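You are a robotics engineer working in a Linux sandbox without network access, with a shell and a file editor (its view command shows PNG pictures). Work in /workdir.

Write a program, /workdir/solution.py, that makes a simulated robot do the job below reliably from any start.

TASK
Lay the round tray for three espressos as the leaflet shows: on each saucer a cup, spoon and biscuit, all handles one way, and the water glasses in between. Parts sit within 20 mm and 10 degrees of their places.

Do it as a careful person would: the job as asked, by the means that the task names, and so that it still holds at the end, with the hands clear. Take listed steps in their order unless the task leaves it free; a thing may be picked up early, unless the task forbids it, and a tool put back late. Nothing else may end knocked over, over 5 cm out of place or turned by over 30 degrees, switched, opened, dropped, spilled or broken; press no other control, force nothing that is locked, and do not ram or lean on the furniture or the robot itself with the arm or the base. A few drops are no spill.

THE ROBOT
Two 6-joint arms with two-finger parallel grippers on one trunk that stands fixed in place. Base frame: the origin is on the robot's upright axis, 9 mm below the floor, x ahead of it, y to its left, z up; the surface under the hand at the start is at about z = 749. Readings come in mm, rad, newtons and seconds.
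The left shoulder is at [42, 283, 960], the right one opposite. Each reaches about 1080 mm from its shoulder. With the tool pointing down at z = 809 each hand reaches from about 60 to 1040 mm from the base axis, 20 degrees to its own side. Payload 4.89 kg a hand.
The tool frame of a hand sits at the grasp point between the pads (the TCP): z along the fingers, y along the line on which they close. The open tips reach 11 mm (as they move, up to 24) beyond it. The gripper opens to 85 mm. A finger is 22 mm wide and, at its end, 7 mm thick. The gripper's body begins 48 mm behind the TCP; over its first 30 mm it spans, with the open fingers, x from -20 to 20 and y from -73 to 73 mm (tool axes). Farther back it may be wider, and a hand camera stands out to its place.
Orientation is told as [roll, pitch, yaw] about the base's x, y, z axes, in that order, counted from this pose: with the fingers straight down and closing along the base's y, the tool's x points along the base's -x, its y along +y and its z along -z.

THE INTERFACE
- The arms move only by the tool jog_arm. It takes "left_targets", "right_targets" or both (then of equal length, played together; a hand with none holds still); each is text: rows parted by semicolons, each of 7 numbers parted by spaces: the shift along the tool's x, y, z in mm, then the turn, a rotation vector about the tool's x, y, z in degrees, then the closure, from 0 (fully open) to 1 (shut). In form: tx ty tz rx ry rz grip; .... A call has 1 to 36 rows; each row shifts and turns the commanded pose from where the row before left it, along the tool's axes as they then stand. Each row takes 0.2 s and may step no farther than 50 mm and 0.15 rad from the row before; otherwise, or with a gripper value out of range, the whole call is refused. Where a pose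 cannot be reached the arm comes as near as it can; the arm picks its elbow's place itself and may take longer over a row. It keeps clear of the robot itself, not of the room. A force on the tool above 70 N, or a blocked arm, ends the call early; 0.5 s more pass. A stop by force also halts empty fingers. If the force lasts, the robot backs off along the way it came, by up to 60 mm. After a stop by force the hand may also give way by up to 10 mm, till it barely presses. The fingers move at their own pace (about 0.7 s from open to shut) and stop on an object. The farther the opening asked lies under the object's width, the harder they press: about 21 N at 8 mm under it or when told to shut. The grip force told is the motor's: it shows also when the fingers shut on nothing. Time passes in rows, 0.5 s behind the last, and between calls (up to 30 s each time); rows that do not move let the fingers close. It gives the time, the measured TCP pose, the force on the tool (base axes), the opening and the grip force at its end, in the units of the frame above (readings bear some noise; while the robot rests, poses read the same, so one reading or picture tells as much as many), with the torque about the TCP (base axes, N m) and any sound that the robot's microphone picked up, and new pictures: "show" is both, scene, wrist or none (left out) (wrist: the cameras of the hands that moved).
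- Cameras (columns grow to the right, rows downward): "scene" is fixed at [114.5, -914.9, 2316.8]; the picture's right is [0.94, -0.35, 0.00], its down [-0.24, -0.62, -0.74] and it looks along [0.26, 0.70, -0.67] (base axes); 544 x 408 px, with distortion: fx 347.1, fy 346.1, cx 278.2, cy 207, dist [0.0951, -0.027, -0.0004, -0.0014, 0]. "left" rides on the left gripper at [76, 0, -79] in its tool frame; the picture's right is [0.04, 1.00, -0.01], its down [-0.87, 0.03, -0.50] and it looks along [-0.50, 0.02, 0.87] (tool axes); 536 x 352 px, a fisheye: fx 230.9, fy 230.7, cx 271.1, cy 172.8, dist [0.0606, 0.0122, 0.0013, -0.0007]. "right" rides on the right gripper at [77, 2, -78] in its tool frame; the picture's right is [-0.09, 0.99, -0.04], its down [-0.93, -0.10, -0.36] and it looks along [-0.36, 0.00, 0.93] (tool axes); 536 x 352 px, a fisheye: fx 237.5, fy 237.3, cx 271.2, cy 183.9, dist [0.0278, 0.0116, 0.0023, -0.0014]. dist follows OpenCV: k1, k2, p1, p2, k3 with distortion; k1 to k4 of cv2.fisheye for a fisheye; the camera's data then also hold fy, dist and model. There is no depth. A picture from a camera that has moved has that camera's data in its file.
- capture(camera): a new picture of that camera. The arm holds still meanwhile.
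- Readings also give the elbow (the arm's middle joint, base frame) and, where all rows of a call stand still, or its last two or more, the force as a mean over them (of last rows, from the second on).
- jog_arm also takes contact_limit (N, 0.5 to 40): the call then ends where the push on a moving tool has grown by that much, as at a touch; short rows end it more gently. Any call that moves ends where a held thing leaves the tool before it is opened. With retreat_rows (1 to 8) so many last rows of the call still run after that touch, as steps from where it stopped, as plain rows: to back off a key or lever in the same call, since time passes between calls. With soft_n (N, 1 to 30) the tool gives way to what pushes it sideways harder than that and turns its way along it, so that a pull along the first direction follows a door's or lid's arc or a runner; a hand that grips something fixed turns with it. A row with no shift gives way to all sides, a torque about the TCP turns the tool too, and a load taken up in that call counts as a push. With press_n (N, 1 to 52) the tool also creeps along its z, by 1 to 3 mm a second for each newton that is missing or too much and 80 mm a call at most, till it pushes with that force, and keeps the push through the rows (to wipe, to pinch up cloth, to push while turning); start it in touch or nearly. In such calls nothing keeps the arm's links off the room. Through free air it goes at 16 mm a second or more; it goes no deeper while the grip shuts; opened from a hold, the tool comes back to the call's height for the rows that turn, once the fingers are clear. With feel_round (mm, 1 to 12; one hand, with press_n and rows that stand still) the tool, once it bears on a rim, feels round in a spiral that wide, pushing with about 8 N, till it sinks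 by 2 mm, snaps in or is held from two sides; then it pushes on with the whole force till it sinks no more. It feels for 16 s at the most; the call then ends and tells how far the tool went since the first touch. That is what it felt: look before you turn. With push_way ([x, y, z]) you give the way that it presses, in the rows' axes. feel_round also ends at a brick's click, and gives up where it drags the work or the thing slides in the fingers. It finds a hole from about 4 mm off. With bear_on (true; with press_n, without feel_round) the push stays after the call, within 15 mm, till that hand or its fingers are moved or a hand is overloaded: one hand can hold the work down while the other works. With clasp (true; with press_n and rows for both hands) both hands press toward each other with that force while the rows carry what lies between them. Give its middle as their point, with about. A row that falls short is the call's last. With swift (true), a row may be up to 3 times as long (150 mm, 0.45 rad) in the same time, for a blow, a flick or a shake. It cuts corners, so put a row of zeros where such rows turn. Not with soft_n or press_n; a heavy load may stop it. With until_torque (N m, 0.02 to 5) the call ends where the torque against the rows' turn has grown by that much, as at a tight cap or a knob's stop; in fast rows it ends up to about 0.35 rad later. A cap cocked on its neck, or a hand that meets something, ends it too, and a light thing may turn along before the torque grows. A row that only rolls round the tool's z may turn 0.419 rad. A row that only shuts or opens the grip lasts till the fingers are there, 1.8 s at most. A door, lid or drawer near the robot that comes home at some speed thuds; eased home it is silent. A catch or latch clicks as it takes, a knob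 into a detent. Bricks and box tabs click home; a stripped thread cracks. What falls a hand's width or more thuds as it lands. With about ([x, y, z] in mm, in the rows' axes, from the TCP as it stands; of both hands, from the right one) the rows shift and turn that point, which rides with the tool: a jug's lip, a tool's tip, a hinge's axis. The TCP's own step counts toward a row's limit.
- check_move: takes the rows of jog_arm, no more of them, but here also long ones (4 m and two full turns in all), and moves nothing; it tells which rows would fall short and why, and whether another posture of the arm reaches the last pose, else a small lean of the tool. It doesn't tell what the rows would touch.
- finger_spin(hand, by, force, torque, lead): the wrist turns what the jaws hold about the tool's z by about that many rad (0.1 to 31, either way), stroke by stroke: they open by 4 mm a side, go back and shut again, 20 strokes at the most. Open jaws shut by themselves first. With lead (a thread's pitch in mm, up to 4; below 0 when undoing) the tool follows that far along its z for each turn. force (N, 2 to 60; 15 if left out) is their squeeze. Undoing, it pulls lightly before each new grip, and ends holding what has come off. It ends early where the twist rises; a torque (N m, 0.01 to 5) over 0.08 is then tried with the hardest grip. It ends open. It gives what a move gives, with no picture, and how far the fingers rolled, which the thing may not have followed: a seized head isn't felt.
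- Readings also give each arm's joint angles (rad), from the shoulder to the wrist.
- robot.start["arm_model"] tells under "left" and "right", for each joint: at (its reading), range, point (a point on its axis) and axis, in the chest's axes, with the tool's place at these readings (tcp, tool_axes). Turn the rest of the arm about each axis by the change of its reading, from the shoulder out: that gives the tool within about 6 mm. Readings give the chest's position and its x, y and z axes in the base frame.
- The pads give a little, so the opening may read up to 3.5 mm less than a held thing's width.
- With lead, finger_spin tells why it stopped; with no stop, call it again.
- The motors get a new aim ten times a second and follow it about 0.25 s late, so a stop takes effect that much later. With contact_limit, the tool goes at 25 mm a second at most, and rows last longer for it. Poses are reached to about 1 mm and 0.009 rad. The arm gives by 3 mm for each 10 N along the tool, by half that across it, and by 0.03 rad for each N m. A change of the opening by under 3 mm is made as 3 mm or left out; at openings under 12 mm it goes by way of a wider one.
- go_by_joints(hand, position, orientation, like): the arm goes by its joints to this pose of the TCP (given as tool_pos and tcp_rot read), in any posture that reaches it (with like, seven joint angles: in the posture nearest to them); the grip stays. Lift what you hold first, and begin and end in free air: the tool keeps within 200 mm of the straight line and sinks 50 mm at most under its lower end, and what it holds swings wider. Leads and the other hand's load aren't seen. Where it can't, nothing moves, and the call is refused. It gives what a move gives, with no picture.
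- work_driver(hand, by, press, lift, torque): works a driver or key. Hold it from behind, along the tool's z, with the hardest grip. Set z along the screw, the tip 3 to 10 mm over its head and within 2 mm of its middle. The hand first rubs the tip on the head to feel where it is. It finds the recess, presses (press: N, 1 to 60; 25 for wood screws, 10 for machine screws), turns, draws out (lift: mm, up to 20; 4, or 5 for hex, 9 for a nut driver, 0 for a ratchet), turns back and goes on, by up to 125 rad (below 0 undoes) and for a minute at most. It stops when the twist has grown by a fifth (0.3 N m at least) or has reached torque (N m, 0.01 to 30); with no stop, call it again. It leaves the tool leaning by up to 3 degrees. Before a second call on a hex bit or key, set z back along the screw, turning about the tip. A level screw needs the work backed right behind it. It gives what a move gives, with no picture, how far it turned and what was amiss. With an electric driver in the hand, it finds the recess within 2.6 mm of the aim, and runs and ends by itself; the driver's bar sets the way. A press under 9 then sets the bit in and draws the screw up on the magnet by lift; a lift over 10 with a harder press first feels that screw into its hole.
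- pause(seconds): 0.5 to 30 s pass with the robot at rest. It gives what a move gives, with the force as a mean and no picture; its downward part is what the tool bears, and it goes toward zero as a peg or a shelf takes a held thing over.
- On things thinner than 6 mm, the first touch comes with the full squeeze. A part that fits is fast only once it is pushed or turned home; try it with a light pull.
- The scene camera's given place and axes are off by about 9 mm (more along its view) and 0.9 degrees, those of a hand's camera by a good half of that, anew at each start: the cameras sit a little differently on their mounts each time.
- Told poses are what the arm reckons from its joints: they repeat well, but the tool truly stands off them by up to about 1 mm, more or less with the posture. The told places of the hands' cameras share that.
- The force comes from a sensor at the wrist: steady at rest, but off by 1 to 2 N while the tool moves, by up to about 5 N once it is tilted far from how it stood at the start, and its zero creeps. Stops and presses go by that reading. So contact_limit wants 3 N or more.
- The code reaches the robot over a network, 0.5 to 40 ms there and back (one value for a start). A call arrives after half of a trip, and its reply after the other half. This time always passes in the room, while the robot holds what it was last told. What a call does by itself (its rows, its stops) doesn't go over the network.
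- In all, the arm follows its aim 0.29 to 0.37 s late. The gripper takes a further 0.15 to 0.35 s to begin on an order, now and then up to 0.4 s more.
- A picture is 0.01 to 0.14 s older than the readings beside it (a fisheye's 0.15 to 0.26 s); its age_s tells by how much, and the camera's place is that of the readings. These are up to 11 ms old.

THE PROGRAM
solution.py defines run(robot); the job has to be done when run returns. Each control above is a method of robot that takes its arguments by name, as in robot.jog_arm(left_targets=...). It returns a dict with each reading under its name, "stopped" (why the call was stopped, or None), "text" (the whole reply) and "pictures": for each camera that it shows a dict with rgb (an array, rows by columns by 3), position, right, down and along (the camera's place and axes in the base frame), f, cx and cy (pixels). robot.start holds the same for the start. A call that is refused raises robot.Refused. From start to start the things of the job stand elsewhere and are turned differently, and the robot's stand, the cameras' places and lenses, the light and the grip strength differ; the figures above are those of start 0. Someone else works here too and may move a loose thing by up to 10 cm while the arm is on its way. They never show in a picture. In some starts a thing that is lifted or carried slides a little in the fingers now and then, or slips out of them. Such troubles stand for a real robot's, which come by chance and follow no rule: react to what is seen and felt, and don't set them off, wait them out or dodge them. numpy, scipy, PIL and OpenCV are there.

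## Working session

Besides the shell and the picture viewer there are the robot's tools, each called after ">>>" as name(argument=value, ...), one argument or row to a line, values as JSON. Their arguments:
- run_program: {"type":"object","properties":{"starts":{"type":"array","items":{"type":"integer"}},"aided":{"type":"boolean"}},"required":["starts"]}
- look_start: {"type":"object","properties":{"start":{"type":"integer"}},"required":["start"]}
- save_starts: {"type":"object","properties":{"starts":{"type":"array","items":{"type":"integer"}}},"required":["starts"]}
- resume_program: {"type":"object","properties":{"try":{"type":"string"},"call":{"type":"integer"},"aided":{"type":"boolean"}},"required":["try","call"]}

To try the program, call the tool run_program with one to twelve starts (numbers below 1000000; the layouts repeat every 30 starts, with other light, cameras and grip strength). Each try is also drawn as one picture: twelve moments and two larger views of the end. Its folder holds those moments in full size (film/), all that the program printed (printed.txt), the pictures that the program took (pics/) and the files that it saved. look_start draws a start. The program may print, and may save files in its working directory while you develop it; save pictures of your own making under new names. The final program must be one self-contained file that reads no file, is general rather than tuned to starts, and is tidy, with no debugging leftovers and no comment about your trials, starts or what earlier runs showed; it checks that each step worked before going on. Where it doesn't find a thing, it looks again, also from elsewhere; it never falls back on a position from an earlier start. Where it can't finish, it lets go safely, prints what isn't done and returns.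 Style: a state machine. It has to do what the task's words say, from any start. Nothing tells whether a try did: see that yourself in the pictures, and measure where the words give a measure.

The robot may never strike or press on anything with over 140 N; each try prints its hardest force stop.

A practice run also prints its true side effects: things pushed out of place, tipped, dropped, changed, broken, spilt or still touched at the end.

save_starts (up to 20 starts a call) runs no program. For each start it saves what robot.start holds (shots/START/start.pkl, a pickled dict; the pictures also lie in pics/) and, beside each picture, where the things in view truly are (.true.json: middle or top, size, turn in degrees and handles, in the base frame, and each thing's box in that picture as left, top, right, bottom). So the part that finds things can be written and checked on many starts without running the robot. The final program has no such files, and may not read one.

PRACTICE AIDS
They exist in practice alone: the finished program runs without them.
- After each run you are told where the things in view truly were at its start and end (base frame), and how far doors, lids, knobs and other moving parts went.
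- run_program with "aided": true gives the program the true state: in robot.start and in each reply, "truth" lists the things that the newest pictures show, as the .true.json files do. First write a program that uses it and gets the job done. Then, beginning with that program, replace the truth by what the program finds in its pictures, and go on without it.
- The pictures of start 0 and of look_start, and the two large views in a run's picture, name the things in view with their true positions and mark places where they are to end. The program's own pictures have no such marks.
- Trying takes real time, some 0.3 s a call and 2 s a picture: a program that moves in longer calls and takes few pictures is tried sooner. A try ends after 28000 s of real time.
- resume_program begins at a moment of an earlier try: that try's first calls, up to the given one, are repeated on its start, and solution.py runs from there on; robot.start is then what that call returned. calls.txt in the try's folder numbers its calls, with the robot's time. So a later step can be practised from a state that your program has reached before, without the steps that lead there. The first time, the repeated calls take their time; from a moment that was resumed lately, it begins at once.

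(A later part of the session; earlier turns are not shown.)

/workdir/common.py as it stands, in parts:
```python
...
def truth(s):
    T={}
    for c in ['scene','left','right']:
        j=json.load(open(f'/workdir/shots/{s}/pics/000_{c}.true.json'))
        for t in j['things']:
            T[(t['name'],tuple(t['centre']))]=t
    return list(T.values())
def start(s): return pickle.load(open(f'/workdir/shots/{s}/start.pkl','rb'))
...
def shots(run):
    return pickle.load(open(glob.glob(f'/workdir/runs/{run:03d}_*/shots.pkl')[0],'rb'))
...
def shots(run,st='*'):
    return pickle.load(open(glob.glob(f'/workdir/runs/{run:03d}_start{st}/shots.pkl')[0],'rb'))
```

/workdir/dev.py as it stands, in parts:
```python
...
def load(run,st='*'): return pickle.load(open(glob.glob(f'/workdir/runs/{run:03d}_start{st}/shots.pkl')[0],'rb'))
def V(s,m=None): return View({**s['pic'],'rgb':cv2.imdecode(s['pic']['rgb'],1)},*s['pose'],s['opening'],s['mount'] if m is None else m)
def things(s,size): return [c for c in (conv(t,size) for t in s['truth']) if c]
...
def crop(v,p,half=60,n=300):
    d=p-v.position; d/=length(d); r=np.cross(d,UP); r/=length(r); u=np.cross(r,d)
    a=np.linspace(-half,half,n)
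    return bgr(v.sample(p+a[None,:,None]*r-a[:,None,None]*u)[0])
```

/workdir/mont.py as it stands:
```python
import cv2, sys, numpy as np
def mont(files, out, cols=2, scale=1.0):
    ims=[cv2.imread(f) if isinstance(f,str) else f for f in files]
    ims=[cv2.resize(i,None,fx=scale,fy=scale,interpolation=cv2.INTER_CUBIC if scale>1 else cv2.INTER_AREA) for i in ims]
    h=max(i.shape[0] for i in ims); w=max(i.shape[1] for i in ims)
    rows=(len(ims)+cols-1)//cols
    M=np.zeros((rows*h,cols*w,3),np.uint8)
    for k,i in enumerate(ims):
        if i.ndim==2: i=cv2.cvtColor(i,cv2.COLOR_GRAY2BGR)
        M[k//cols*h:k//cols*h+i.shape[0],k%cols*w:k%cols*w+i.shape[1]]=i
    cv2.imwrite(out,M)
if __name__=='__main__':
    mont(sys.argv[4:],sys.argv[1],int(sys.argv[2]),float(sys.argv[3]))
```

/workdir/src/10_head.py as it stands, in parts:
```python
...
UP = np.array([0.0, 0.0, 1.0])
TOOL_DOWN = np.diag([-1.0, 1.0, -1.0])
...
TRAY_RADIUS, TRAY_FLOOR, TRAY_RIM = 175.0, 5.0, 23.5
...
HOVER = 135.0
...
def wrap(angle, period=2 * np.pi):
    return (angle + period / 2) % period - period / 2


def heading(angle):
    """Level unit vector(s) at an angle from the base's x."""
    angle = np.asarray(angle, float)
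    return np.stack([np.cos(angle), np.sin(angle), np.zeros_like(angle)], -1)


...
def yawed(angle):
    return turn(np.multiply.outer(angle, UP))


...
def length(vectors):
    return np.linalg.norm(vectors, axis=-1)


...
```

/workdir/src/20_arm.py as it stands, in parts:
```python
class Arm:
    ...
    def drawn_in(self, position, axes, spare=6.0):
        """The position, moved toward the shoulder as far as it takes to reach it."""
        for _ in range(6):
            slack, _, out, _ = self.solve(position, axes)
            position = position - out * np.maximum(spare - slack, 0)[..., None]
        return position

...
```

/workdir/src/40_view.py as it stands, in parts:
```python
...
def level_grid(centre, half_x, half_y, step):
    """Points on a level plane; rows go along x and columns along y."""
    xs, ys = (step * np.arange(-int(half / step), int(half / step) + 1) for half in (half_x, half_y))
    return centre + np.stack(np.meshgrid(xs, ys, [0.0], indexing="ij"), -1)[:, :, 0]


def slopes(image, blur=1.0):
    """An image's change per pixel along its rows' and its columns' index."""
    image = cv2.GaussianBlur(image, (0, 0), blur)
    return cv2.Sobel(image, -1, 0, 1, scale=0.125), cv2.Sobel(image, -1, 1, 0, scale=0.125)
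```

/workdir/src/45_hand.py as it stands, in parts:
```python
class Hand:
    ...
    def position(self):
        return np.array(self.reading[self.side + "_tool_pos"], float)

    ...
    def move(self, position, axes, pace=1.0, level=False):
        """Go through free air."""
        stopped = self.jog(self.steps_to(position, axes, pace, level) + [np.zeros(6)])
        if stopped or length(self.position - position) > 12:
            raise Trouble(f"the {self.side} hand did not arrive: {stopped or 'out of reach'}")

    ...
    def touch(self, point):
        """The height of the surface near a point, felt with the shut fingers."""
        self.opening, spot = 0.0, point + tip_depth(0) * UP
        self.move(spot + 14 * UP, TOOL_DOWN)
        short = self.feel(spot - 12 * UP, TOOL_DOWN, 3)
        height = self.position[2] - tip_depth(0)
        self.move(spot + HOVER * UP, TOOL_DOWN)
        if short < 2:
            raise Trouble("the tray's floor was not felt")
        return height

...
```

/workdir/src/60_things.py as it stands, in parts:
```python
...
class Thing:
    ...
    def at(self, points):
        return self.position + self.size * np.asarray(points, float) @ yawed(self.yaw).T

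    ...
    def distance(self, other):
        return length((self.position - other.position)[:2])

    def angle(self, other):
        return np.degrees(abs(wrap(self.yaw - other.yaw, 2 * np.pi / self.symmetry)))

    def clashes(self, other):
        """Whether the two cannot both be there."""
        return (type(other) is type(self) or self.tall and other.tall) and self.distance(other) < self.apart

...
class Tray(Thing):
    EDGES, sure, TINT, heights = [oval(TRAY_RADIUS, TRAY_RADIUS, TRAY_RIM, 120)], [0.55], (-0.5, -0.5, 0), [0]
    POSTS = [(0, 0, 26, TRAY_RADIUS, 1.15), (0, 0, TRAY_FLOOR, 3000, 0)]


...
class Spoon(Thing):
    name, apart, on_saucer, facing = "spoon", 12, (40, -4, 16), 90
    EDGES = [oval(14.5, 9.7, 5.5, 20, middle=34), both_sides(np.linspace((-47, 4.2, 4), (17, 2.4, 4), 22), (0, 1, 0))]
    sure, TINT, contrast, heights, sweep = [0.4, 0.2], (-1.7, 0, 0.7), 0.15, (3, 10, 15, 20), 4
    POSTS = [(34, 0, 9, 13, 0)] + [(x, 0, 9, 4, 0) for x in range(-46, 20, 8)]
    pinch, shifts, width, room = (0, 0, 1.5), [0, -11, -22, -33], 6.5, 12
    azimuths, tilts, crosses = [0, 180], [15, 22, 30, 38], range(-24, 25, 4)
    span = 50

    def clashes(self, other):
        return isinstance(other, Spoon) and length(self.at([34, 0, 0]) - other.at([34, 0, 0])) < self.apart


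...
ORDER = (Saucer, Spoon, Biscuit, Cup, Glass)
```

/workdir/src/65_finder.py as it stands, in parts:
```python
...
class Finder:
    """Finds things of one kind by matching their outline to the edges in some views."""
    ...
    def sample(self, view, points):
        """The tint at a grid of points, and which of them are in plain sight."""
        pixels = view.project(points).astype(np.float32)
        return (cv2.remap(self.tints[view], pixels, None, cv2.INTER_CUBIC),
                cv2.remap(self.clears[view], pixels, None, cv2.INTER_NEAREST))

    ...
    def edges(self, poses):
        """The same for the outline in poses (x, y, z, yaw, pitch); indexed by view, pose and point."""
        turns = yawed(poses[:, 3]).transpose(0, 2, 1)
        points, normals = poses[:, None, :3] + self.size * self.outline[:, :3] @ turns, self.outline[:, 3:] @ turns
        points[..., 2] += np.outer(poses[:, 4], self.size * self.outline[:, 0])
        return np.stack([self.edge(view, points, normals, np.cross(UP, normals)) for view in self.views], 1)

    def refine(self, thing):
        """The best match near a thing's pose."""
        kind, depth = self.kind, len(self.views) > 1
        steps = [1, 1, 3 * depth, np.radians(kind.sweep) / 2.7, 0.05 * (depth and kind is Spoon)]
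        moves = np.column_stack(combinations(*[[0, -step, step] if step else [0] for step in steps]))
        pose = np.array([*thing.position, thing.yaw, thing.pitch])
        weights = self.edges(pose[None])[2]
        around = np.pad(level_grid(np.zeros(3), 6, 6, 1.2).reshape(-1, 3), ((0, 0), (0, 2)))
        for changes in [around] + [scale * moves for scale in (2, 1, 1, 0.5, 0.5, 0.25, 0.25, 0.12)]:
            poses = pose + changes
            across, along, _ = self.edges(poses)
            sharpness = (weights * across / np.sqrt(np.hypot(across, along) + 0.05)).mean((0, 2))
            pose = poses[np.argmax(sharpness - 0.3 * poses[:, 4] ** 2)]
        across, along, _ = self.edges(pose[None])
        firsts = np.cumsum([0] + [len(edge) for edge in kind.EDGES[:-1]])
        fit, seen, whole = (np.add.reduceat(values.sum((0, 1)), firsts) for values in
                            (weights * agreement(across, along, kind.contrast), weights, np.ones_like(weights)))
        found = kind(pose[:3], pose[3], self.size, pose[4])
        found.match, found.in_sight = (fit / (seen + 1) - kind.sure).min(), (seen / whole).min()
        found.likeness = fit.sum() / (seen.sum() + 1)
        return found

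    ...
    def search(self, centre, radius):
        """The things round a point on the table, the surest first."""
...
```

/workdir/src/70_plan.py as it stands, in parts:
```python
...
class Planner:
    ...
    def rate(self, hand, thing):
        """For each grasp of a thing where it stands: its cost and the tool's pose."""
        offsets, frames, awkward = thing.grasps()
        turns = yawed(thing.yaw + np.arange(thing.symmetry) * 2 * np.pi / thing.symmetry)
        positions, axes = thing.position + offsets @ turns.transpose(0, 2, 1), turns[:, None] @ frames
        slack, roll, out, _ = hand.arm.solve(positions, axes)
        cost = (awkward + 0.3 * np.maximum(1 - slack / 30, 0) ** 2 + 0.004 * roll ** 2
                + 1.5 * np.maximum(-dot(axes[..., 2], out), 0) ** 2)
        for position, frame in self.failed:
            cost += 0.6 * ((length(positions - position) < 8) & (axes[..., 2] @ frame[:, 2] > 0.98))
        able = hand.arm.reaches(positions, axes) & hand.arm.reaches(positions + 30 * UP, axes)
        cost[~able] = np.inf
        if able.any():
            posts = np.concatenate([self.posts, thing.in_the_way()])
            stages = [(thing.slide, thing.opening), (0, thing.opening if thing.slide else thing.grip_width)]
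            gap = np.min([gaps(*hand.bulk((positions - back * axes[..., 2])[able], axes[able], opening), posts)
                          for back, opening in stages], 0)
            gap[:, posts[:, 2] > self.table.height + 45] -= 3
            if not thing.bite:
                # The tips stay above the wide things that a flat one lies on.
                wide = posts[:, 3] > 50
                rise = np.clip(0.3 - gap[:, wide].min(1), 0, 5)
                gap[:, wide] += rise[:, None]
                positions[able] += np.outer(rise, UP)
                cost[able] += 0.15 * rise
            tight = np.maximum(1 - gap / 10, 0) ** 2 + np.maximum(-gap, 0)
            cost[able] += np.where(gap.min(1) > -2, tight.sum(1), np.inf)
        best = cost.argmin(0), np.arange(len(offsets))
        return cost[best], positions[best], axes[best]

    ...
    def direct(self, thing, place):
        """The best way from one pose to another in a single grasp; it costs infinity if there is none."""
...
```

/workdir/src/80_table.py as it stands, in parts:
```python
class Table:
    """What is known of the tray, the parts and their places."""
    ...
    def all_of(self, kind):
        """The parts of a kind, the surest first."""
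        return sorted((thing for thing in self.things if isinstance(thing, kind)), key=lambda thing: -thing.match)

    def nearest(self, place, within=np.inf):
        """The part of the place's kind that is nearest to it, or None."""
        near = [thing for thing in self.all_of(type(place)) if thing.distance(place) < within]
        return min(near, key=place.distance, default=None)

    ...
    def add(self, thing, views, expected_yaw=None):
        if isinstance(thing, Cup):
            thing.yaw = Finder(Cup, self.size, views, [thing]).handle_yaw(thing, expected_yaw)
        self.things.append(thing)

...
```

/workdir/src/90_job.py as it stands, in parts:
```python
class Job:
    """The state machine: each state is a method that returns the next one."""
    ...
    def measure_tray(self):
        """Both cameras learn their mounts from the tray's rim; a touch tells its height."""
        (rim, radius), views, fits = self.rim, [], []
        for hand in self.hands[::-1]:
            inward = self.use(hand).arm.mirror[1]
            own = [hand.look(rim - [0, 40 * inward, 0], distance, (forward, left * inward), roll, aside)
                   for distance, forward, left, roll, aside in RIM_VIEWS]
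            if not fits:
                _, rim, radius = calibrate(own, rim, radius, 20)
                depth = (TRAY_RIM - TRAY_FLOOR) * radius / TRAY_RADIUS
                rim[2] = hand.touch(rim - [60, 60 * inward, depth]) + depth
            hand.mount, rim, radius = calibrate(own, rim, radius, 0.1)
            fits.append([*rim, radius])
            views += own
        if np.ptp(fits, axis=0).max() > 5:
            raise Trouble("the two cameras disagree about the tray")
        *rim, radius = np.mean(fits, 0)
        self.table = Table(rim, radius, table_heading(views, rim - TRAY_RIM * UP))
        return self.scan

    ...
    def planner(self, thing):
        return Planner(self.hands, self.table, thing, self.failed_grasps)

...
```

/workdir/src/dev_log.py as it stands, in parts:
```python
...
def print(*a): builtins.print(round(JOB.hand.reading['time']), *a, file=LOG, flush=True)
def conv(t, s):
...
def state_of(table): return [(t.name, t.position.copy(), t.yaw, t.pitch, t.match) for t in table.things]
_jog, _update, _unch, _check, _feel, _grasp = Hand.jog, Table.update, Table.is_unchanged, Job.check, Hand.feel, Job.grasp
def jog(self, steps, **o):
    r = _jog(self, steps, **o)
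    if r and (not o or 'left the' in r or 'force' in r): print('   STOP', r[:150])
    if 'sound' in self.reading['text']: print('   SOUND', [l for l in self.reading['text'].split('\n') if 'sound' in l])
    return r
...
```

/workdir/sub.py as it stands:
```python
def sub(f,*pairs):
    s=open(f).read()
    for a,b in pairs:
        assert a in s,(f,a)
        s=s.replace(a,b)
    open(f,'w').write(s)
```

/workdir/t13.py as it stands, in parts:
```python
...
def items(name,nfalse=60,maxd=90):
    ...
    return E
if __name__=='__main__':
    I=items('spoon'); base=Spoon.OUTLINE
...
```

```bash
cd /workdir
sed -i "s/or 'left the' in r or 'force' in r)/or 'as was asked' not in r)/" src/dev_log.py; grep -v "have\|touch put\|as was asked" runs/017_start143/log.txt | cut -c1-130 | head -60; cat >> dev.py <<'E'
KIND={K.name:K for K in ORDER}
def known(st,size):
    out=[]
    for n,p,y,pi,m in st: k=KIND[n](p,y,size,pi); k.match=m; out.append(k)
    return out
def trios(D): return [i for i,s in enumerate(D['shots']) if 'after' in s]
def table_of(D):
    pos,yaw,size=D['tray']; return Table(pos+size*TRAY_RIM*UP,size*175,yaw)
def label(im,t): cv2.putText(im,t,(2,12),0,.4,(0,0,255)); return im
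E
cat > /tmp/s.py <<'E'
import sys; sys.path.insert(0,'/workdir')
from dev import *
D=load(17,127); size=D['tray'][2]; S=D['shots']; ims=[]
p=np.array([807,-72,771.])
i=min((i for i in trios(D) if i>75),key=lambda i:length((S[i]['target']-p)[:2]))
print([t for t in S[i]['truth'] if 'spoon' in t['name'] and length(np.array(t['centre'])-p)<9],D['tray'])
for i,p,K in ((i,p,Spoon),(71,np.array([929,165,768.]),Spoon),(164,np.array([929,165,768.]),Spoon),(101,np.array([931,-242,766.]),Biscuit)):
    vs=[V(s) for s in S[i:i+3]]; t=min((t for t in things(S[i],size) if type(t) is K),key=lambda t:length(t.position-p)); k=Finder(K,size,vs).refine(t)
    print(i,length((S[i]['target']-p)[:2]).round(),k.position-t.position,round(k.match,2),round(k.likeness,2),k.in_sight)
    ims+=[crop(v,p,80,220) for v in vs]
mont(ims,'v/a.png',6)
E
python /tmp/s.py
```

```text
39    touch pick 10.8
104    SEEN WRONG 19 spoon 0.22 [-0.1 -0.4 -7.3] 0.8
174 saucer 0 left cost 0.9 w 0.5 ERR [1.9 1.4 1.1] 0.0 0.44 true [1.4 3.3 0.5] 0.0
220 saucer 1 left cost 0.9 w 2.6 ERR [1.2 1.  0.8] 0.0 0.44 true [1.6 1.7 0.5] -0.0
266 saucer 2 left cost 0.9 w 2.6 ERR [ 2.1 -3.3  2.6] 0.0 0.43 true [ 1.9 -1.6  0.5] 0.0
321 spoon 0 left cost 0.9 w -0.4 ERR [-4.7 -3.4 -1.1] 6.7 0.25 true [-5.  -2.1 -0.6] 5.2
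357 spoon 0 left cost 2.0 w -0.1 ERR [ 0.6 -1.2 -0.8] 1.1 0.16 true [-0.1  0.2  0.4] 0.2
375    new 60 biscuit [ 858.6 -311.3  765.1] 0.02
375    new 60 biscuit [ 801.5 -319.3  766.2] 0.02
385    touch pick 4.4
404    touch pick 7.0
444 spoon 1 right cost 2.0 w 2.0 ERR [-7.2 -1.3 -4.1] 3.2 0.19 true [-4.6 -1.1 -0.6] 6.2
461    touch pick 5.9
498 spoon 2 right cost 2.3 w 0.9 ERR [-0.7 -0.7 -2.6] 2.8 0.13 true [-0.1  0.   0.4] 1.2
538 biscuit 0 right cost 1.6 w -0.2 ERR [ 2.7  1.  -6.8] 1.7 0.28 true [ 3.9  0.8 -4.8] 1.2
580 biscuit 1 right cost 1.5 w -0.2 ERR [ 4.7 -1.3 -8.6] -6.6 0.28 true [ 6.  -1.8 -4.8] -5.8
586    SEEN WRONG 100 spoon 0.21 [  1.7   0.5 -12.1] 2.7
586 inspect: no grasp brings the biscuit to its place
592    SEEN WRONG 103 spoon 0.16 [ 0.7  0.5 -8.7] 2.0
608 inspect: no grasp brings the biscuit to its place
622 inspect: no grasp brings the biscuit to its place
636    SEEN WRONG 118 spoon 0.14 [ 2.  -0.7 -5.7] 1.8
636 inspect: no grasp brings the biscuit to its place
649 inspect: no grasp brings the biscuit to its place
663 inspect: no grasp brings the biscuit to its place
724    SEEN WRONG 140 spoon 0.13 [ 1.7 -0.3 -9. ] 3.6
724 biscuit 2 right cost 1.4 w -0.2 ERR [ 3.2  0.9 -7.5] -1.4 0.27 true [ 4.5  0.9 -4.8] -1.8
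787 cup STOPOVER right cost 2.9 w 0.2 ERR [-0.  -0.1  0. ] 1.0 0.3 true [ 0.9 -0.1  0.5] 1.0
831 cup 0 left cost 0.0 w -0.3 ERR [ 1.  -0.1  0. ] -0.8 0.3 true [0.9 1.2 0.4] 0.2
876 cup 1 right cost 0.7 w -0.3 ERR [ 0.5 -0.9 -1.1] 0.2 0.31 true [ 1.  -0.8  0.4] 1.2
911 cup 2 right cost 0.9 w 0.2 ERR [-0.2 -0.3 -0.4] -3.8 0.32 true [ 0.5 -0.3  0.4] -1.8
955 glass 0 left cost 0.0 w -0.7 ERR [-0.4 -0.5 -0.4] 0.0 0.23 true [-0.5  0.7  0.5] -0.0
1001 glass 1 right cost 0.0 w -0.4 ERR [ 0.7  0.5 -1.9] 0.0 0.4 true [0.6 0.6 0.5] 0.0
1042    SEEN WRONG 189 biscuit 0.25 [-0.8  0.8 -3.1] -3.6
1042 glass 2 right cost 0.0 w -0.7 ERR [ 1.5  0.1 -1.5] 0.0 0.27 true [ 2.3 -0.4  0.5] 0.0
1072 END cpu 142 heading 10.8
[{'name': 'demitasse spoon', 'centre': [807.0, -72.0, 771.0], 'size': [106.0, 22.0, 10.0], 'yaw': 107.0, 'tilt': 6, 'foot_top_z': [760.0, 781.0]}] (array([786.3, 145.9, 742.8]), np.float64(0.1570796326795018), np.float64(1.076361848271321))
80 65.0 [ 1.1 -2.5 -2.6] -0.19 0.48 1.0
71 112.0 [-0.2 -0.9  2.6] -0.11 0.18 1.0
164 112.0 [-0.9  0.1  3. ] -0.18 0.29 1.0
101 79.0 [ 0.   0.1 -0.4] -0.1 0.37 1.0
```

View /workdir/v/a.png

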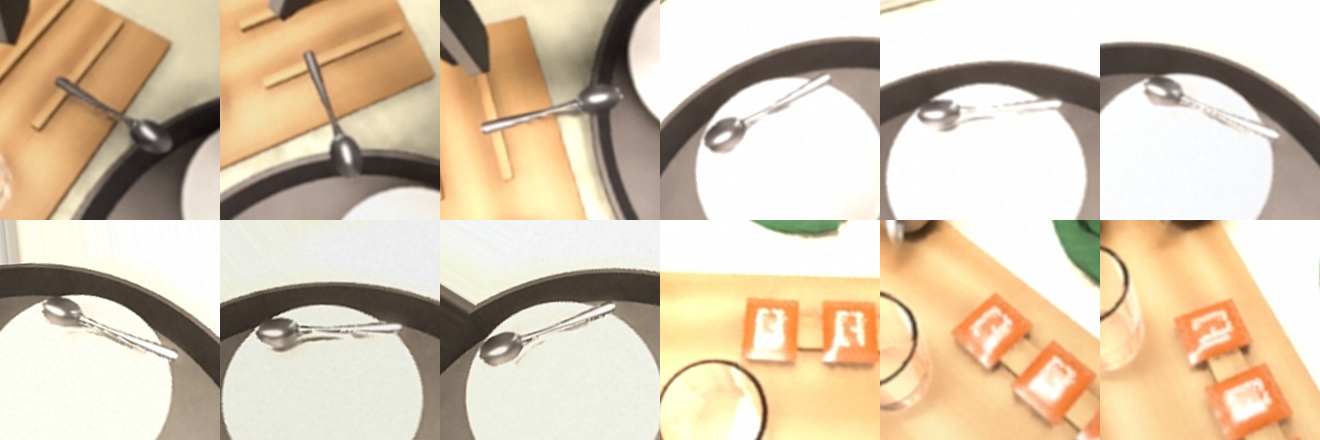

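```bash
cd /workdir; python - <<'E'
from sub import sub
sub('src/45_hand.py',("self.move(spot + 14 * UP, TOOL_DOWN)","self.move(spot + 35 * UP, TOOL_DOWN)"),
("self.move(spot + HOVER * UP, TOOL_DOWN)","self.move(self.arm.drawn_in(spot + HOVER * UP, TOOL_DOWN), TOOL_DOWN)"))
sub('src/90_job.py',("for hand in self.hands[::-1]:","for hand in sorted(self.hands, key=lambda hand: length(hand.arm.base - rim)):"),
("hand.touch(rim - [60, 60 * inward, depth])","hand.touch(rim - [50, 20 * inward, depth])"))
sub('src/60_things.py',("(0, 0, TRAY_FLOOR, 3000, 0)]","(0, 0, TRAY_FLOOR, TRAY_RADIUS, 0), (0, 0, 0, 3000, 0)]"),("(40, -4, 16), 90","(40.5, -4, 16), 88"))
sub('src/70_plan.py',("min(1), 0, 5)","min(1), 0, 9)"))
E
cat > src/dev_drop.py <<'E'


rng = np.random.default_rng(int(time.time() * 1000) % 100000)
def update(self, views, target, afresh):
    for v in views: v.rec.update(tag='trio', target=target, before=state_of(self), afresh=afresh)
    seen = [c for c in (conv(t, self.size) for t in views[-1].truth) if c]
    near = lambda t: length((t.position - target)[:2]) < 200
    self.things = [t for t in self.things if not near(t)] + [t for t in seen if near(t)]
    views[0].rec['after'] = state_of(self)
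Table.update = update
N = [0]
def next_place(self):
    N[0] += 1; t = self.table
    if N[0] > 22: return self.finish
    kind = Spoon if N[0] % 3 else Biscuit
    self.slot = kind, N[0]
    thing = t.all_of(kind)[rng.integers(len(t.all_of(kind)))]
    if t.rails: thing = t.nearest(self.plan.thing); kind = type(thing)
    for _ in range(10):
        r = rng.choice([rng.uniform(0, 130), rng.uniform(0, 130), rng.uniform(130, 240)]); a = rng.uniform(0, 7) if r < 130 else rng.choice([-1, 1]) * rng.uniform(1.2, 2.1)
        self.place = kind(t.tray.at(r * heading(a) + 40 * UP), rng.uniform(0, 7), t.size)
        self.plan = self.planner(thing).direct(thing, self.place)
        if self.plan.cost < 5: break
    print('try', kind.name, 'r', round(thing.distance(t.tray) / t.size), 'z', round(thing.position[2] - t.height), 'tilt', thing.t['tilt'], 'cost', round(self.plan.cost, 1))
    return self.reach if self.plan.hand else self.next_place
Job.next_place = next_place
Table.is_unchanged = lambda *a: True
def check(self):
    r = _check(self); print('   ok w', self.w); return r
Job.check = check
E
./build.sh "src/dev_log.py src/dev_drop.py"
```

```text
(no output)
```

>>> run_program(
  starts=[135,127,152,160],
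  aided=true,
)

```text
start 135: the program ran to its end; ended at 834 s after 426 calls; force stops 0; side effects: none; picture: runs/018_start135/film.png
truly, at the start (base frame, mm): round bar tray middle [775.0, 171.0, 744.0], turned -77.0 degrees; small saucer middle [601.0, 567.0, 750.0], turned -179.0 degrees; demitasse cup middle [965.0, 9.0, 768.0], turned 20.0 degrees; demitasse spoon middle [744.0, -119.0, 756.0], turned 132.0 degrees; wrapped ginger biscuit middle [781.0, -227.0, 757.0], turned 15.0 degrees; small water glass middle [869.0, -19.0, 778.0], turned -100.0 degrees; small saucer middle [677.0, 462.0, 750.0], turned 159.0 degrees; demitasse cup middle [997.0, -72.0, 768.0], turned 68.0 degrees; demitasse spoon middle [791.0, -117.0, 754.0], turned 132.0 degrees; wrapped ginger biscuit middle [838.0, -208.0, 757.0], turned 109.0 degrees; small water glass middle [916.0, -125.0, 778.0], turned -151.0 degrees; small saucer middle [754.0, 575.0, 750.0], turned -88.0 degrees; demitasse cup middle [1035.0, -159.0, 768.0], turned 8.0 degrees; demitasse spoon middle [828.0, -91.0, 756.0], turned 148.0 degrees; wrapped ginger biscuit middle [894.0, -188.0, 757.0], turned 18.0 degrees; small water glass middle [819.0, 447.0, 776.0], turned 91.0 degrees
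truly, at the end (base frame, mm): round bar tray middle [775.0, 171.0, 744.0], turned -77.0 degrees; small saucer middle [601.0, 567.0, 750.0], turned -179.0 degrees; demitasse cup middle [967.0, 11.0, 768.0], turned 20.0 degrees; demitasse spoon middle [815.0, 143.0, 743.0], turned -154.0 degrees; wrapped ginger biscuit middle [845.0, 118.0, 741.0], turned 114.0 degrees; small water glass middle [871.0, -18.0, 778.0], turned -100.0 degrees; small saucer middle [677.0, 462.0, 750.0], turned 159.0 degrees; demitasse cup middle [999.0, -70.0, 768.0], turned 68.0 degrees; demitasse spoon middle [799.0, 126.0, 741.0], turned -135.0 degrees; wrapped ginger biscuit middle [681.0, 161.0, 741.0], turned -163.0 degrees; small water glass middle [919.0, -124.0, 778.0], turned -151.0 degrees; small saucer middle [754.0, 575.0, 750.0], turned -88.0 degrees; demitasse cup middle [1038.0, -157.0, 768.0], turned 8.0 degrees; demitasse spoon middle [816.0, 200.0, 741.0], turned -87.0 degrees; wrapped ginger biscuit middle [768.0, 146.0, 743.0], turned -26.0 degrees; small water glass middle [819.0, 447.0, 776.0], turned 91.0 degrees

start 127: the program ran to its end; ended at 774 s after 392 calls; force stops 0; side effects: none; picture: runs/018_start127/film.png
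truly, at the start (base frame, mm): round bar tray middle [787.0, 146.0, 756.0], turned -80.0 degrees; small saucer middle [631.0, 535.0, 761.0], turned 50.0 degrees; demitasse cup middle [1016.0, -22.0, 781.0], turned 44.0 degrees; demitasse spoon middle [776.0, -168.0, 765.0], turned 112.0 degrees; wrapped ginger biscuit middle [823.0, -287.0, 766.0], turned 23.0 degrees; small water glass middle [916.0, -79.0, 792.0], turned -82.0 degrees; small saucer middle [723.0, 401.0, 761.0], turned 82.0 degrees; demitasse cup middle [1036.0, -126.0, 781.0], turned -170.0 degrees; demitasse spoon middle [816.0, -152.0, 765.0], turned 108.0 degrees; wrapped ginger biscuit middle [877.0, -265.0, 766.0], turned 112.0 degrees; small water glass middle [930.0, -166.0, 792.0], turned 147.0 degrees; small saucer middle [846.0, 519.0, 761.0], turned 14.0 degrees; demitasse cup middle [1057.0, -221.0, 781.0], turned 157.0 degrees; demitasse spoon middle [856.0, -136.0, 765.0], turned 112.0 degrees; wrapped ginger biscuit middle [931.0, -244.0, 766.0], turned 110.0 degrees; small water glass middle [841.0, 405.0, 791.0], turned -170.0 degrees
truly, at the end (base frame, mm): round bar tray middle [787.0, 146.0, 756.0], turned -80.0 degrees; small saucer middle [631.0, 535.0, 761.0], turned 50.0 degrees; demitasse cup middle [1016.0, -22.0, 781.0], turned 44.0 degrees; demitasse spoon middle [838.0, 179.0, 752.0], turned 18.0 degrees; wrapped ginger biscuit middle [854.0, -6.0, 759.0], turned 23.0 degrees; small water glass middle [916.0, -79.0, 792.0], turned -82.0 degrees; small saucer middle [723.0, 401.0, 761.0], turned 82.0 degrees; demitasse cup middle [1036.0, -126.0, 781.0], turned -170.0 degrees; demitasse spoon middle [750.0, 369.0, 769.0], turned 133.0 degrees; wrapped ginger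 biscuit middle [694.0, 206.0, 752.0], turned -49.0 degrees; small water glass middle [930.0, -166.0, 792.0], turned 147.0 degrees; small saucer middle [846.0, 519.0, 761.0], turned 14.0 degrees; demitasse cup middle [1057.0, -221.0, 781.0], turned 157.0 degrees; demitasse spoon middle [778.0, 229.0, 752.0], turned -4.0 degrees; wrapped ginger biscuit middle [856.0, 153.0, 752.0], turned 120.0 degrees; small water glass middle [841.0, 405.0, 791.0], turned -170.0 degrees

start 152: the program ran to its end; ended at 788 s after 417 calls; force stops 0; side effects: none; picture: runs/018_start152/film.png
truly, at the start (base frame, mm): round bar tray middle [776.0, -1.0, 759.0], turned -83.0 degrees; small saucer middle [755.0, 383.0, 765.0], turned -32.0 degrees; demitasse cup middle [985.0, -203.0, 781.0], turned -68.0 degrees; demitasse spoon middle [736.0, -283.0, 768.0], turned 100.0 degrees; wrapped ginger biscuit middle [759.0, -409.0, 769.0], turned 99.0 degrees; small water glass middle [894.0, -189.0, 790.0], turned -172.0 degrees; small saucer middle [832.0, 257.0, 765.0], turned 79.0 degrees; demitasse cup middle [998.0, -283.0, 781.0], turned 47.0 degrees; demitasse spoon middle [781.0, -274.0, 768.0], turned 100.0 degrees; wrapped ginger biscuit middle [819.0, -398.0, 769.0], turned -79.0 degrees; small water glass middle [899.0, -283.0, 790.0], turned -53.0 degrees; small saucer middle [936.0, 381.0, 765.0], turned 175.0 degrees; demitasse cup middle [1035.0, -357.0, 781.0], turned -83.0 degrees; demitasse spoon middle [826.0, -266.0, 768.0], turned 100.0 degrees; wrapped ginger biscuit middle [880.0, -387.0, 769.0], turned 16.0 degrees; small water glass middle [931.0, 260.0, 791.0], turned 9.0 degrees
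truly, at the end (base frame, mm): round bar tray middle [776.0, -1.0, 759.0], turned -83.0 degrees; small saucer middle [755.0, 383.0, 765.0], turned -32.0 degrees; demitasse cup middle [985.0, -203.0, 781.0], turned -68.0 degrees; demitasse spoon middle [775.0, -69.0, 756.0], turned -57.0 degrees; wrapped ginger biscuit middle [753.0, 206.0, 761.0], turned 91.0 degrees; small water glass middle [894.0, -189.0, 790.0], turned -172.0 degrees; small saucer middle [832.0, 257.0, 765.0], turned 79.0 degrees; demitasse cup middle [998.0, -283.0, 781.0], turned 47.0 degrees; demitasse spoon middle [799.0, -210.0, 762.0], turned 85.0 degrees; wrapped ginger biscuit middle [774.0, 0.0, 756.0], turned -71.0 degrees; small water glass middle [898.0, -284.0, 790.0], turned -53.0 degrees; small saucer middle [936.0, 381.0, 765.0], turned 175.0 degrees; demitasse cup middle [1035.0, -358.0, 781.0], turned -83.0 degrees; demitasse spoon middle [751.0, 20.0, 755.0], turned -167.0 degrees; wrapped ginger biscuit middle [763.0, 45.0, 756.0], turned 18.0 degrees; small water glass middle [931.0, 260.0, 791.0], turned 9.0 degrees

start 160: the program ran to its end; ended at 787 s after 391 calls; force stops 0; side effects: none; picture: runs/018_start160/film.png
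truly, at the start (base frame, mm): round bar tray middle [783.0, 87.0, 759.0], turned -81.0 degrees; small saucer middle [591.0, 449.0, 765.0], turned -160.0 degrees; demitasse cup middle [976.0, -90.0, 783.0], turned 131.0 degrees; demitasse spoon middle [769.0, -209.0, 771.0], turned 111.0 degrees; wrapped ginger biscuit middle [812.0, -322.0, 771.0], turned 111.0 degrees; small water glass middle [916.0, -105.0, 793.0], turned -47.0 degrees; small saucer middle [713.0, 337.0, 765.0], turned -23.0 degrees; demitasse cup middle [997.0, -162.0, 783.0], turned 24.0 degrees; demitasse spoon middle [799.0, -190.0, 771.0], turned 104.0 degrees; wrapped ginger biscuit middle [864.0, -302.0, 771.0], turned 111.0 degrees; small water glass middle [938.0, -215.0, 793.0], turned 125.0 degrees; small saucer middle [806.0, 493.0, 765.0], turned -27.0 degrees; demitasse cup middle [1020.0, -228.0, 783.0], turned 153.0 degrees; demitasse spoon middle [846.0, -180.0, 771.0], turned 111.0 degrees; wrapped ginger biscuit middle [915.0, -282.0, 771.0], turned 116.0 degrees; small water glass middle [844.0, 358.0, 792.0], turned 16.0 degrees
truly, at the end (base frame, mm): round bar tray middle [783.0, 87.0, 759.0], turned -81.0 degrees; small saucer middle [591.0, 449.0, 765.0], turned -160.0 degrees; demitasse cup middle [976.0, -90.0, 783.0], turned 131.0 degrees; demitasse spoon middle [757.0, 186.0, 756.0], turned -138.0 degrees; wrapped ginger biscuit middle [698.0, 39.0, 756.0], turned 107.0 degrees; small water glass middle [916.0, -105.0, 793.0], turned -47.0 degrees; small saucer middle [713.0, 337.0, 765.0], turned -23.0 degrees; demitasse cup middle [997.0, -162.0, 783.0], turned 24.0 degrees; demitasse spoon middle [792.0, -43.0, 756.0], turned 11.0 degrees; wrapped ginger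 biscuit middle [773.0, 59.0, 756.0], turned 140.0 degrees; small water glass middle [938.0, -215.0, 793.0], turned 125.0 degrees; small saucer middle [806.0, 493.0, 765.0], turned -27.0 degrees; demitasse cup middle [1020.0, -228.0, 783.0], turned 153.0 degrees; demitasse spoon middle [772.0, 137.0, 756.0], turned 162.0 degrees; wrapped ginger biscuit middle [829.0, 85.0, 756.0], turned 147.0 degrees; small water glass middle [844.0, 358.0, 792.0], turned 16.0 degrees
```

```bash
cd /workdir
cat runs/018*/log.txt | cut -d' ' -f2- | sed 's/^ *//' | tr '\n' ' ' | sed 's/try /\n/g; s/STOP stopped in row [0-9]* ([a-z]* hand)://g; s/; the commanded pose is now the measured one//g' | grep -v "^touch" | awk '$5<9 || $3<200 || /grasp|carry|reach/' | sed 's/ END.*//' | sort | cut -c1-170 | awk '/grasp|carry|reach|inf/{print; next} {n[$1]++; if($7>25) print} END{for(k in n) print k, "ok", n[k]}'; cat > /tmp/s.py <<'E'
import sys; sys.path.insert(0,'/workdir')
from dev import *
ims=[]
for st in (135,127,152,160):
    D=load(18,st); size=D['tray'][2]; S=D['shots']; n=0
    for i in trios(D)[4:]:
        t=min(things(S[i],size),key=lambda t:length((t.position-S[i]['target'])[:2]))
        if type(t) is Spoon and n<8: ims.append(label(crop(V(S[i+n%3]),t.at([0,0,5]),62,170),f"{t.t['tilt']}")); n+=1
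mont(ims,'v/a.png',8)
E
python /tmp/s.py
```

```text
biscuit r 21 z 10 tilt 9 cost inf 
biscuit r 3 z 3 tilt 0 cost inf 
biscuit r 30 z 4 tilt 0 cost inf 
biscuit r 30 z 4 tilt 0 cost inf 
biscuit r 63 z 4 tilt 0 cost inf 
biscuit r 64 z 6 tilt 0 cost inf 
biscuit r 67 z 5 tilt 16 cost 7.3 grasp: the fingers did not get the biscuit 
spoon r 100 z 3 tilt 0 cost 1.4  the held thing left the tool carry: the left hand did not arrive: stopped in row 6 (left hand): the held thing left the tool 
spoon r 144 z 8 tilt 56 cost 1.1 ok w -3.5 Not done: the saucer is missing or out of place at 3 of its 3 places. Not done: the spoon is missing or out of place at 3 of it
spoon r 160 z 17 tilt 24 cost 1.2 touch pick 2.1 grasp: the fingers did not get the spoon 
spoon r 176 z 18 tilt 40 cost 1.3 ok w 0.4 
spoon r 29 z 2 tilt 175 cost 1.6 ok w 0.0 
spoon r 29 z 3 tilt 175 cost 9.3 ok w 1.6 
spoon r 32 z 2 tilt 0 cost 3.3 grasp: the fingers did not get the spoon 
spoon r 41 z 5 tilt 31 cost 2.0 ok w 0.6 
spoon r 45 z 2 tilt 175 cost 1.9 ok w 0.4 
spoon r 60 z 5 tilt 0 cost 1.9  the held thing left the tool carry: the left hand did not arrive: stopped in row 5 (left hand): the held thing left the tool 
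spoon r 60 z 5 tilt 0 cost 10.6 grasp: the fingers did not get the spoon 
spoon r 60 z 5 tilt 0 cost 10.6 grasp: the fingers did not get the spoon 
spoon r 60 z 5 tilt 0 cost 15.8 grasp: the fingers did not get the spoon 
spoon r 9 z 3 tilt 175 cost 1.7 touch put 18.9 ok w -0.2 
spoon ok 40
biscuit ok 9
```

View /workdir/v/a.png

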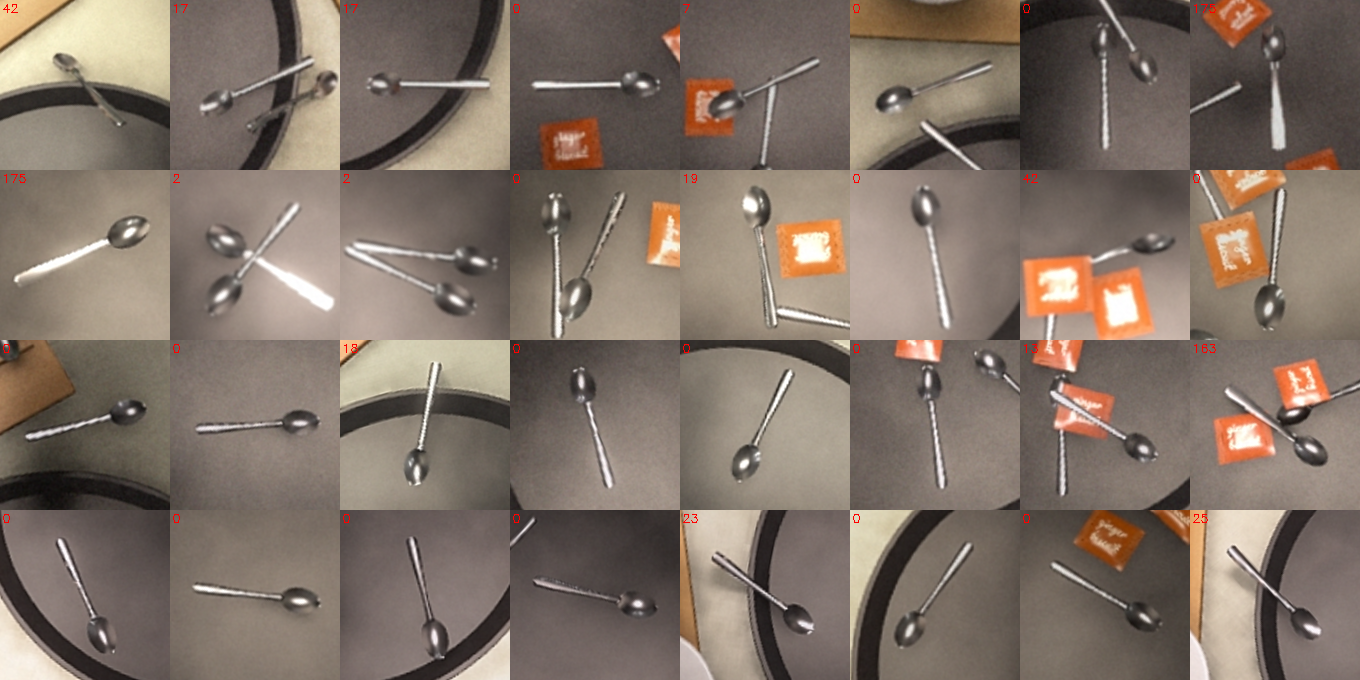

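```bash
cd /workdir; python - <<'E'
from common import truth
import collections
C=collections.Counter()
for st in range(30):
    for t in truth(st): C[t['name'].split()[-1],round(t.get('tilt',0)/10)*10]+=1
print(sorted(C.items()))
E
cat > t15.py <<'E'
from dev import *
import copy,os
from multiprocessing import Pool
cv2.setNumThreads(1); np.set_printoptions(precision=2)
def collect(K,pat='runs/01[78]_*/shots.pkl'):
    out=[]
    for f in sorted(glob.glob(pat)):
        D=pickle.load(open(f,'rb')); done=set()
        if not D['tray']: continue
        size=D['tray'][2]; S=D['shots']
        for n,i in enumerate(trios(D)):
            T=things(S[i],size); c=np.append(S[i]['target'][:2],D['tray'][0][2])
            near=[t for t in T if type(t) is K and length((t.position-c)[:2])<90 and not any(o is not t and type(o) in(Spoon,Biscuit,Cup) and o.distance(t)<(55 if type(o) is Cup or length((t.position-D['tray'][0])[:2])<180 else 30) for o in T)]
            key=tuple(tuple(np.round(t.position/6)) for t in near)
            if key in done and (near or n%12): continue
            done.add(key); out.append((f[5:17],i,S[i:i+3],size,c,T,near))
    return out
def run1(it):
    f,i,ss,size,c,T,near=it; K=CUR['K']; R=[]
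    F=CUR['F'](K,size,[V(s) for s in ss],[] if K.tall else [t for t in T if type(t) is Cup]); got=[]; ref=F.refine
    F.refine=lambda t:(got.append(ref(t)),got[-1])[1]; F.search(c,110); got=[k for k in got if k.in_sight>.55]
    for t in near:
        m=sorted([k for k in got if k.distance(t)<10 and (k.angle(t)<15 or K.tall)],key=lambda k:-k.match); k=m[0] if m else ref(t)
        R.append(('T' if m else 'M',f,i,k.match,k.likeness,*k.parts,*((k.position-t.position)@yawed(t.yaw)),np.degrees(wrap(k.yaw-t.yaw,2*np.pi/K.symmetry)),t.t['tilt'],*k.position))
    for k in got:
        if not any(type(t) is K and (k.distance(t)<15 and k.angle(t)<20 or k.clashes(t)) for t in T): R.append(('F',f,i,k.match,k.likeness,*k.parts,0,0,0,0,0,*k.position))
    return R
CUR={}
def ev(lab,K,F,I):
    t0=time.time(); CUR.update(K=K,F=F)
    with Pool(2) as p: R=sum(p.map(run1,I),[])
    A={c:np.array([r[3:] for r in R if r[0]==c]).reshape(-1,12) for c in 'TMF'}; T=A['T']; e=T[T[:,8]<15,4:8]
    print(lab,'T',len(T),'M',len(A['M']),A['M'][:,8],'F',len(A['F']),round(time.time()-t0),'s; err mean',e.mean(0),'sd',e.std(0),'max',abs(e).max(0))
    for j,n in enumerate(('match','like','p0','p1')): print('   ',n,np.percentile(T[:,j],[0,2,5,10,50]),'false',np.sort(A['F'][:,j])[::-1][:5])
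    return R
def showR(rs,I,half=62,n=150):
    ims=[]
    for r in rs:
        it=[x for x in I if x[:2]==r[1:3]][0]; ims+=[label(crop(V(s),np.array(r[-3:])+[0,0,5],half,n),f'{r[0]} {r[5]:.2f} {r[6]:.2f} {r[9]:.0f} {r[10]:.0f}') for s in it[2]]
    mont(ims,'v/a.png',9)
E
python - <<'E'
from sub import sub
sub('src/65_finder.py',("        found.likeness =","        found.parts = fit / (seen + 1)\n        found.likeness ="))
E
cat > /tmp/s.py <<'E'
import sys; sys.path.insert(0,'/workdir')
from t15 import *
I=collect(Spoon); print(len(I))
Spoon.heights=(3,10,17); Spoon.sweep=5; Spoon.sure=[.35,.2]
class FA(Finder):
    def __init__(s,*a):
        super().__init__(*a)
        for v in s.views:
            d=np.log((cv2.GaussianBlur(v.rgb,(0,0),.6)+12)/(cv2.medianBlur(v.rgb.astype(np.uint8),51)+np.float32(12)))
            t=np.tanh(2*np.hypot(d.mean(-1),d[...,2]-d[...,0])); s.tints[v]=cv2.morphologyEx(t,cv2.MORPH_CLOSE,cv2.getStructuringElement(cv2.MORPH_ELLIPSE,(5,5)))
R=ev('median',Spoon,FA,I)
showR(sorted([r for r in R if r[0]!='F'],key=lambda r:r[3])[:6]+sorted([r for r in R if r[0]=='F'],key=lambda r:-r[3])[:6],I)
E
python /tmp/s.py
```

```text
[(('biscuit', 0), 90), (('cup', 0), 90), (('glass', 0), 90), (('saucer', 0), 90), (('spoon', 0), 90), (('tray', 0), 30)]
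79
median T 83 M 4 [ 6.  6. 42. 17.] F 369 95 s; err mean [-0.67  0.3  -0.74  0.04] sd [0.9  0.78 1.7  0.76] max [3.78 1.85 5.42 1.76]
    match [-0.21 -0.1  -0.01  0.02  0.17] false [ 0.01  0.   -0.03 -0.03 -0.03]
    like [0.33 0.39 0.45 0.45 0.55] false [0.53 0.5  0.5  0.49 0.49]
    p0 [0.14 0.25 0.34 0.37 0.52] false [0.36 0.35 0.34 0.33 0.33]
    p1 [0.3  0.36 0.43 0.45 0.54] false [0.68 0.67 0.66 0.66 0.64]
```

View /workdir/v/a.png

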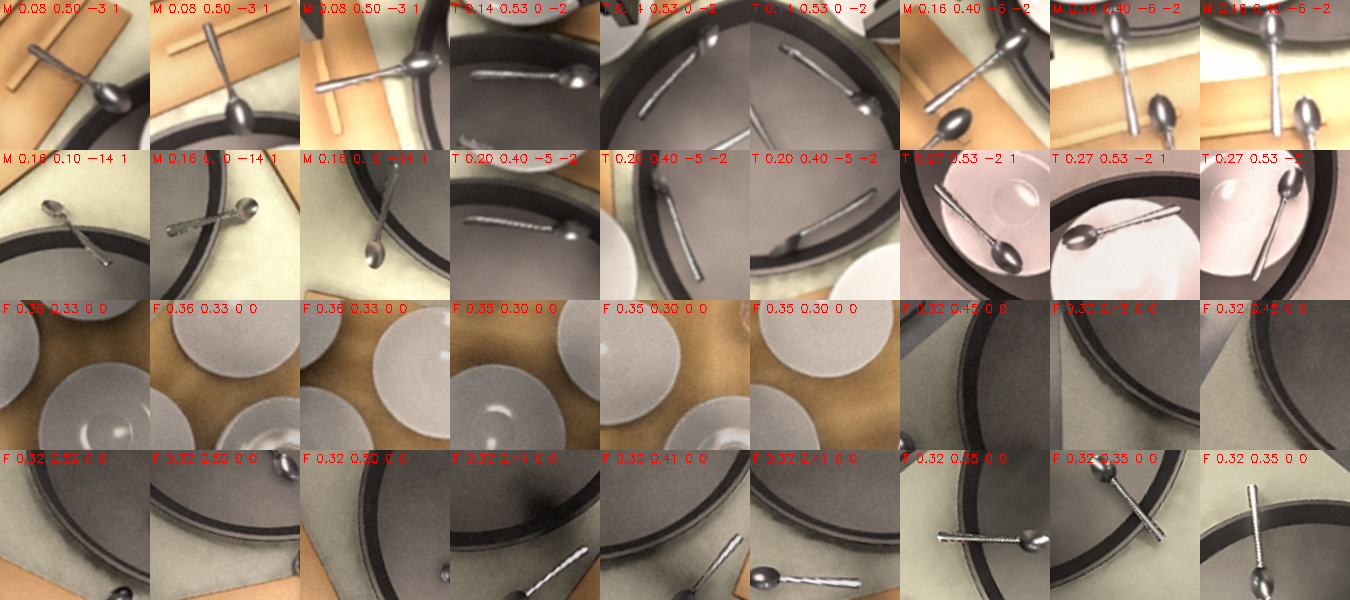

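```bash
cd /workdir; cat > t16.py <<'E'
from t15 import *
I=collect(Spoon)
Spoon.heights=(3,10,17); Spoon.sweep=5; Spoon.sure=[.35,.2]
class FB(Finder):
    faint=.08
    def __init__(s,*a):
        super().__init__(*a)
        for v in s.views:
            L=np.log(v.rgb+12); gy,gx=slopes(np.dstack([L.mean(-1),L[...,2]-L[...,0]]),.7)
            e=cv2.GaussianBlur(np.sqrt((gx**2+gy**2).sum(-1)),(0,0),1)
            s.tints[v]=np.dstack([cv2.GaussianBlur(L.mean(-1),(0,0),.7),cv2.GaussianBlur(L[...,2]-L[...,0],(0,0),.9)])
    def edge(s,*a):
        ac,al,w=super().edge(*a); return length(ac),length(al),w
class FA(Finder):
    def __init__(s,*a):
        super().__init__(*a); s.B=FB(*a)
        for v in s.views:
            d=np.log((cv2.GaussianBlur(v.rgb,(0,0),.6)+12)/(cv2.medianBlur(v.rgb.astype(np.uint8),51)+np.float32(12)))
            t=np.tanh(2*np.hypot(d.mean(-1),d[...,2]-d[...,0])); s.tints[v]=cv2.morphologyEx(t,cv2.MORPH_CLOSE,cv2.getStructuringElement(cv2.MORPH_ELLIPSE,(5,5)))
    def refine(s,t):
        k=super().refine(t); ac,al,w=s.B.edges(np.array([[*k.position,k.yaw,k.pitch]])); v=w*(ac**2-al**2)/(ac**2+al**2+.08**2)
        bowl=v[...,:20].sum()/(w[...,:20].sum()+1)
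        g=level_grid(np.array([34,0,5.5+34*k.pitch]),11,6,1); sd=np.median([s.B.sample(vw,k.at(g))[0][...,0].std() for vw in s.views])
        g=level_grid(np.array([-15,0,4.]),30,6,.75); g[...,2]+=g[...,0]*k.pitch; rid=[]
        for vw in s.views:
            a=s.B.sample(vw,k.at(g))[0]; a=a[...,0]+.5*a[...,1]; rid.append(np.median(a[:,6:11].max(1)-np.maximum(a[:,:8].min(1),a[:,9:].min(1))))
        k.match,k.likeness,k.parts=bowl,k.parts.mean(),[sd,np.median(rid)]
        return k
if __name__=='__main__':
    R=ev('median',Spoon,FA,I); pickle.dump(R,open('v/R2.pkl','wb'))
    for r in sorted([r for r in R if r[0]!='F'],key=lambda r:r[3])[:8]+sorted([r for r in R if r[0]=='F'],key=lambda r:-r[3])[:4]+sorted([r for r in R if r[0]=='F'],key=lambda r:-r[6])[:5]: print(r[0],np.array(r[3:7]),r[11])
E
python t16.py
```

```text
median T 83 M 4 [ 6.  6. 42. 17.] F 369 104 s; err mean [-0.67  0.3  -0.74  0.04] sd [0.9  0.78 1.7  0.76] max [3.78 1.85 5.42 1.76]
    match [0.02 0.19 0.25 0.33 0.57] false [0.42 0.41 0.34 0.34 0.34]
    like [0.3  0.38 0.42 0.44 0.54] false [0.44 0.43 0.43 0.41 0.41]
    p0 [0.25 0.27 0.28 0.3  0.34] false [0.45 0.43 0.43 0.42 0.41]
    p1 [0.05 0.07 0.09 0.15 0.51] false [0.88 0.87 0.86 0.83 0.83]
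T [0.02 0.34 0.43 0.64] 56
M [0.07 0.28 0.31 0.25] 6
T [0.15 0.3  0.34 0.35] 56
M [0.21 0.13 0.36 0.04] 42
T [0.21 0.51 0.34 0.82] 0
T [0.21 0.5  0.32 0.69] 0
M [0.23 0.35 0.38 0.54] 17
T [0.25 0.45 0.41 0.72] 0
F [0.42 0.33 0.3  0.07] 0
F [0.41 0.31 0.12 0.06] 0
F [0.34 0.32 0.08 0.14] 0
F [0.34 0.31 0.15 0.04] 0
F [-0.09  0.32  0.13  0.88] 0
F [0.09 0.33 0.24 0.87] 0
F [-0.01  0.3   0.03  0.86] 0
F [-0.15  0.34  0.13  0.83] 0
F [-0.2   0.27  0.1   0.83] 0
```

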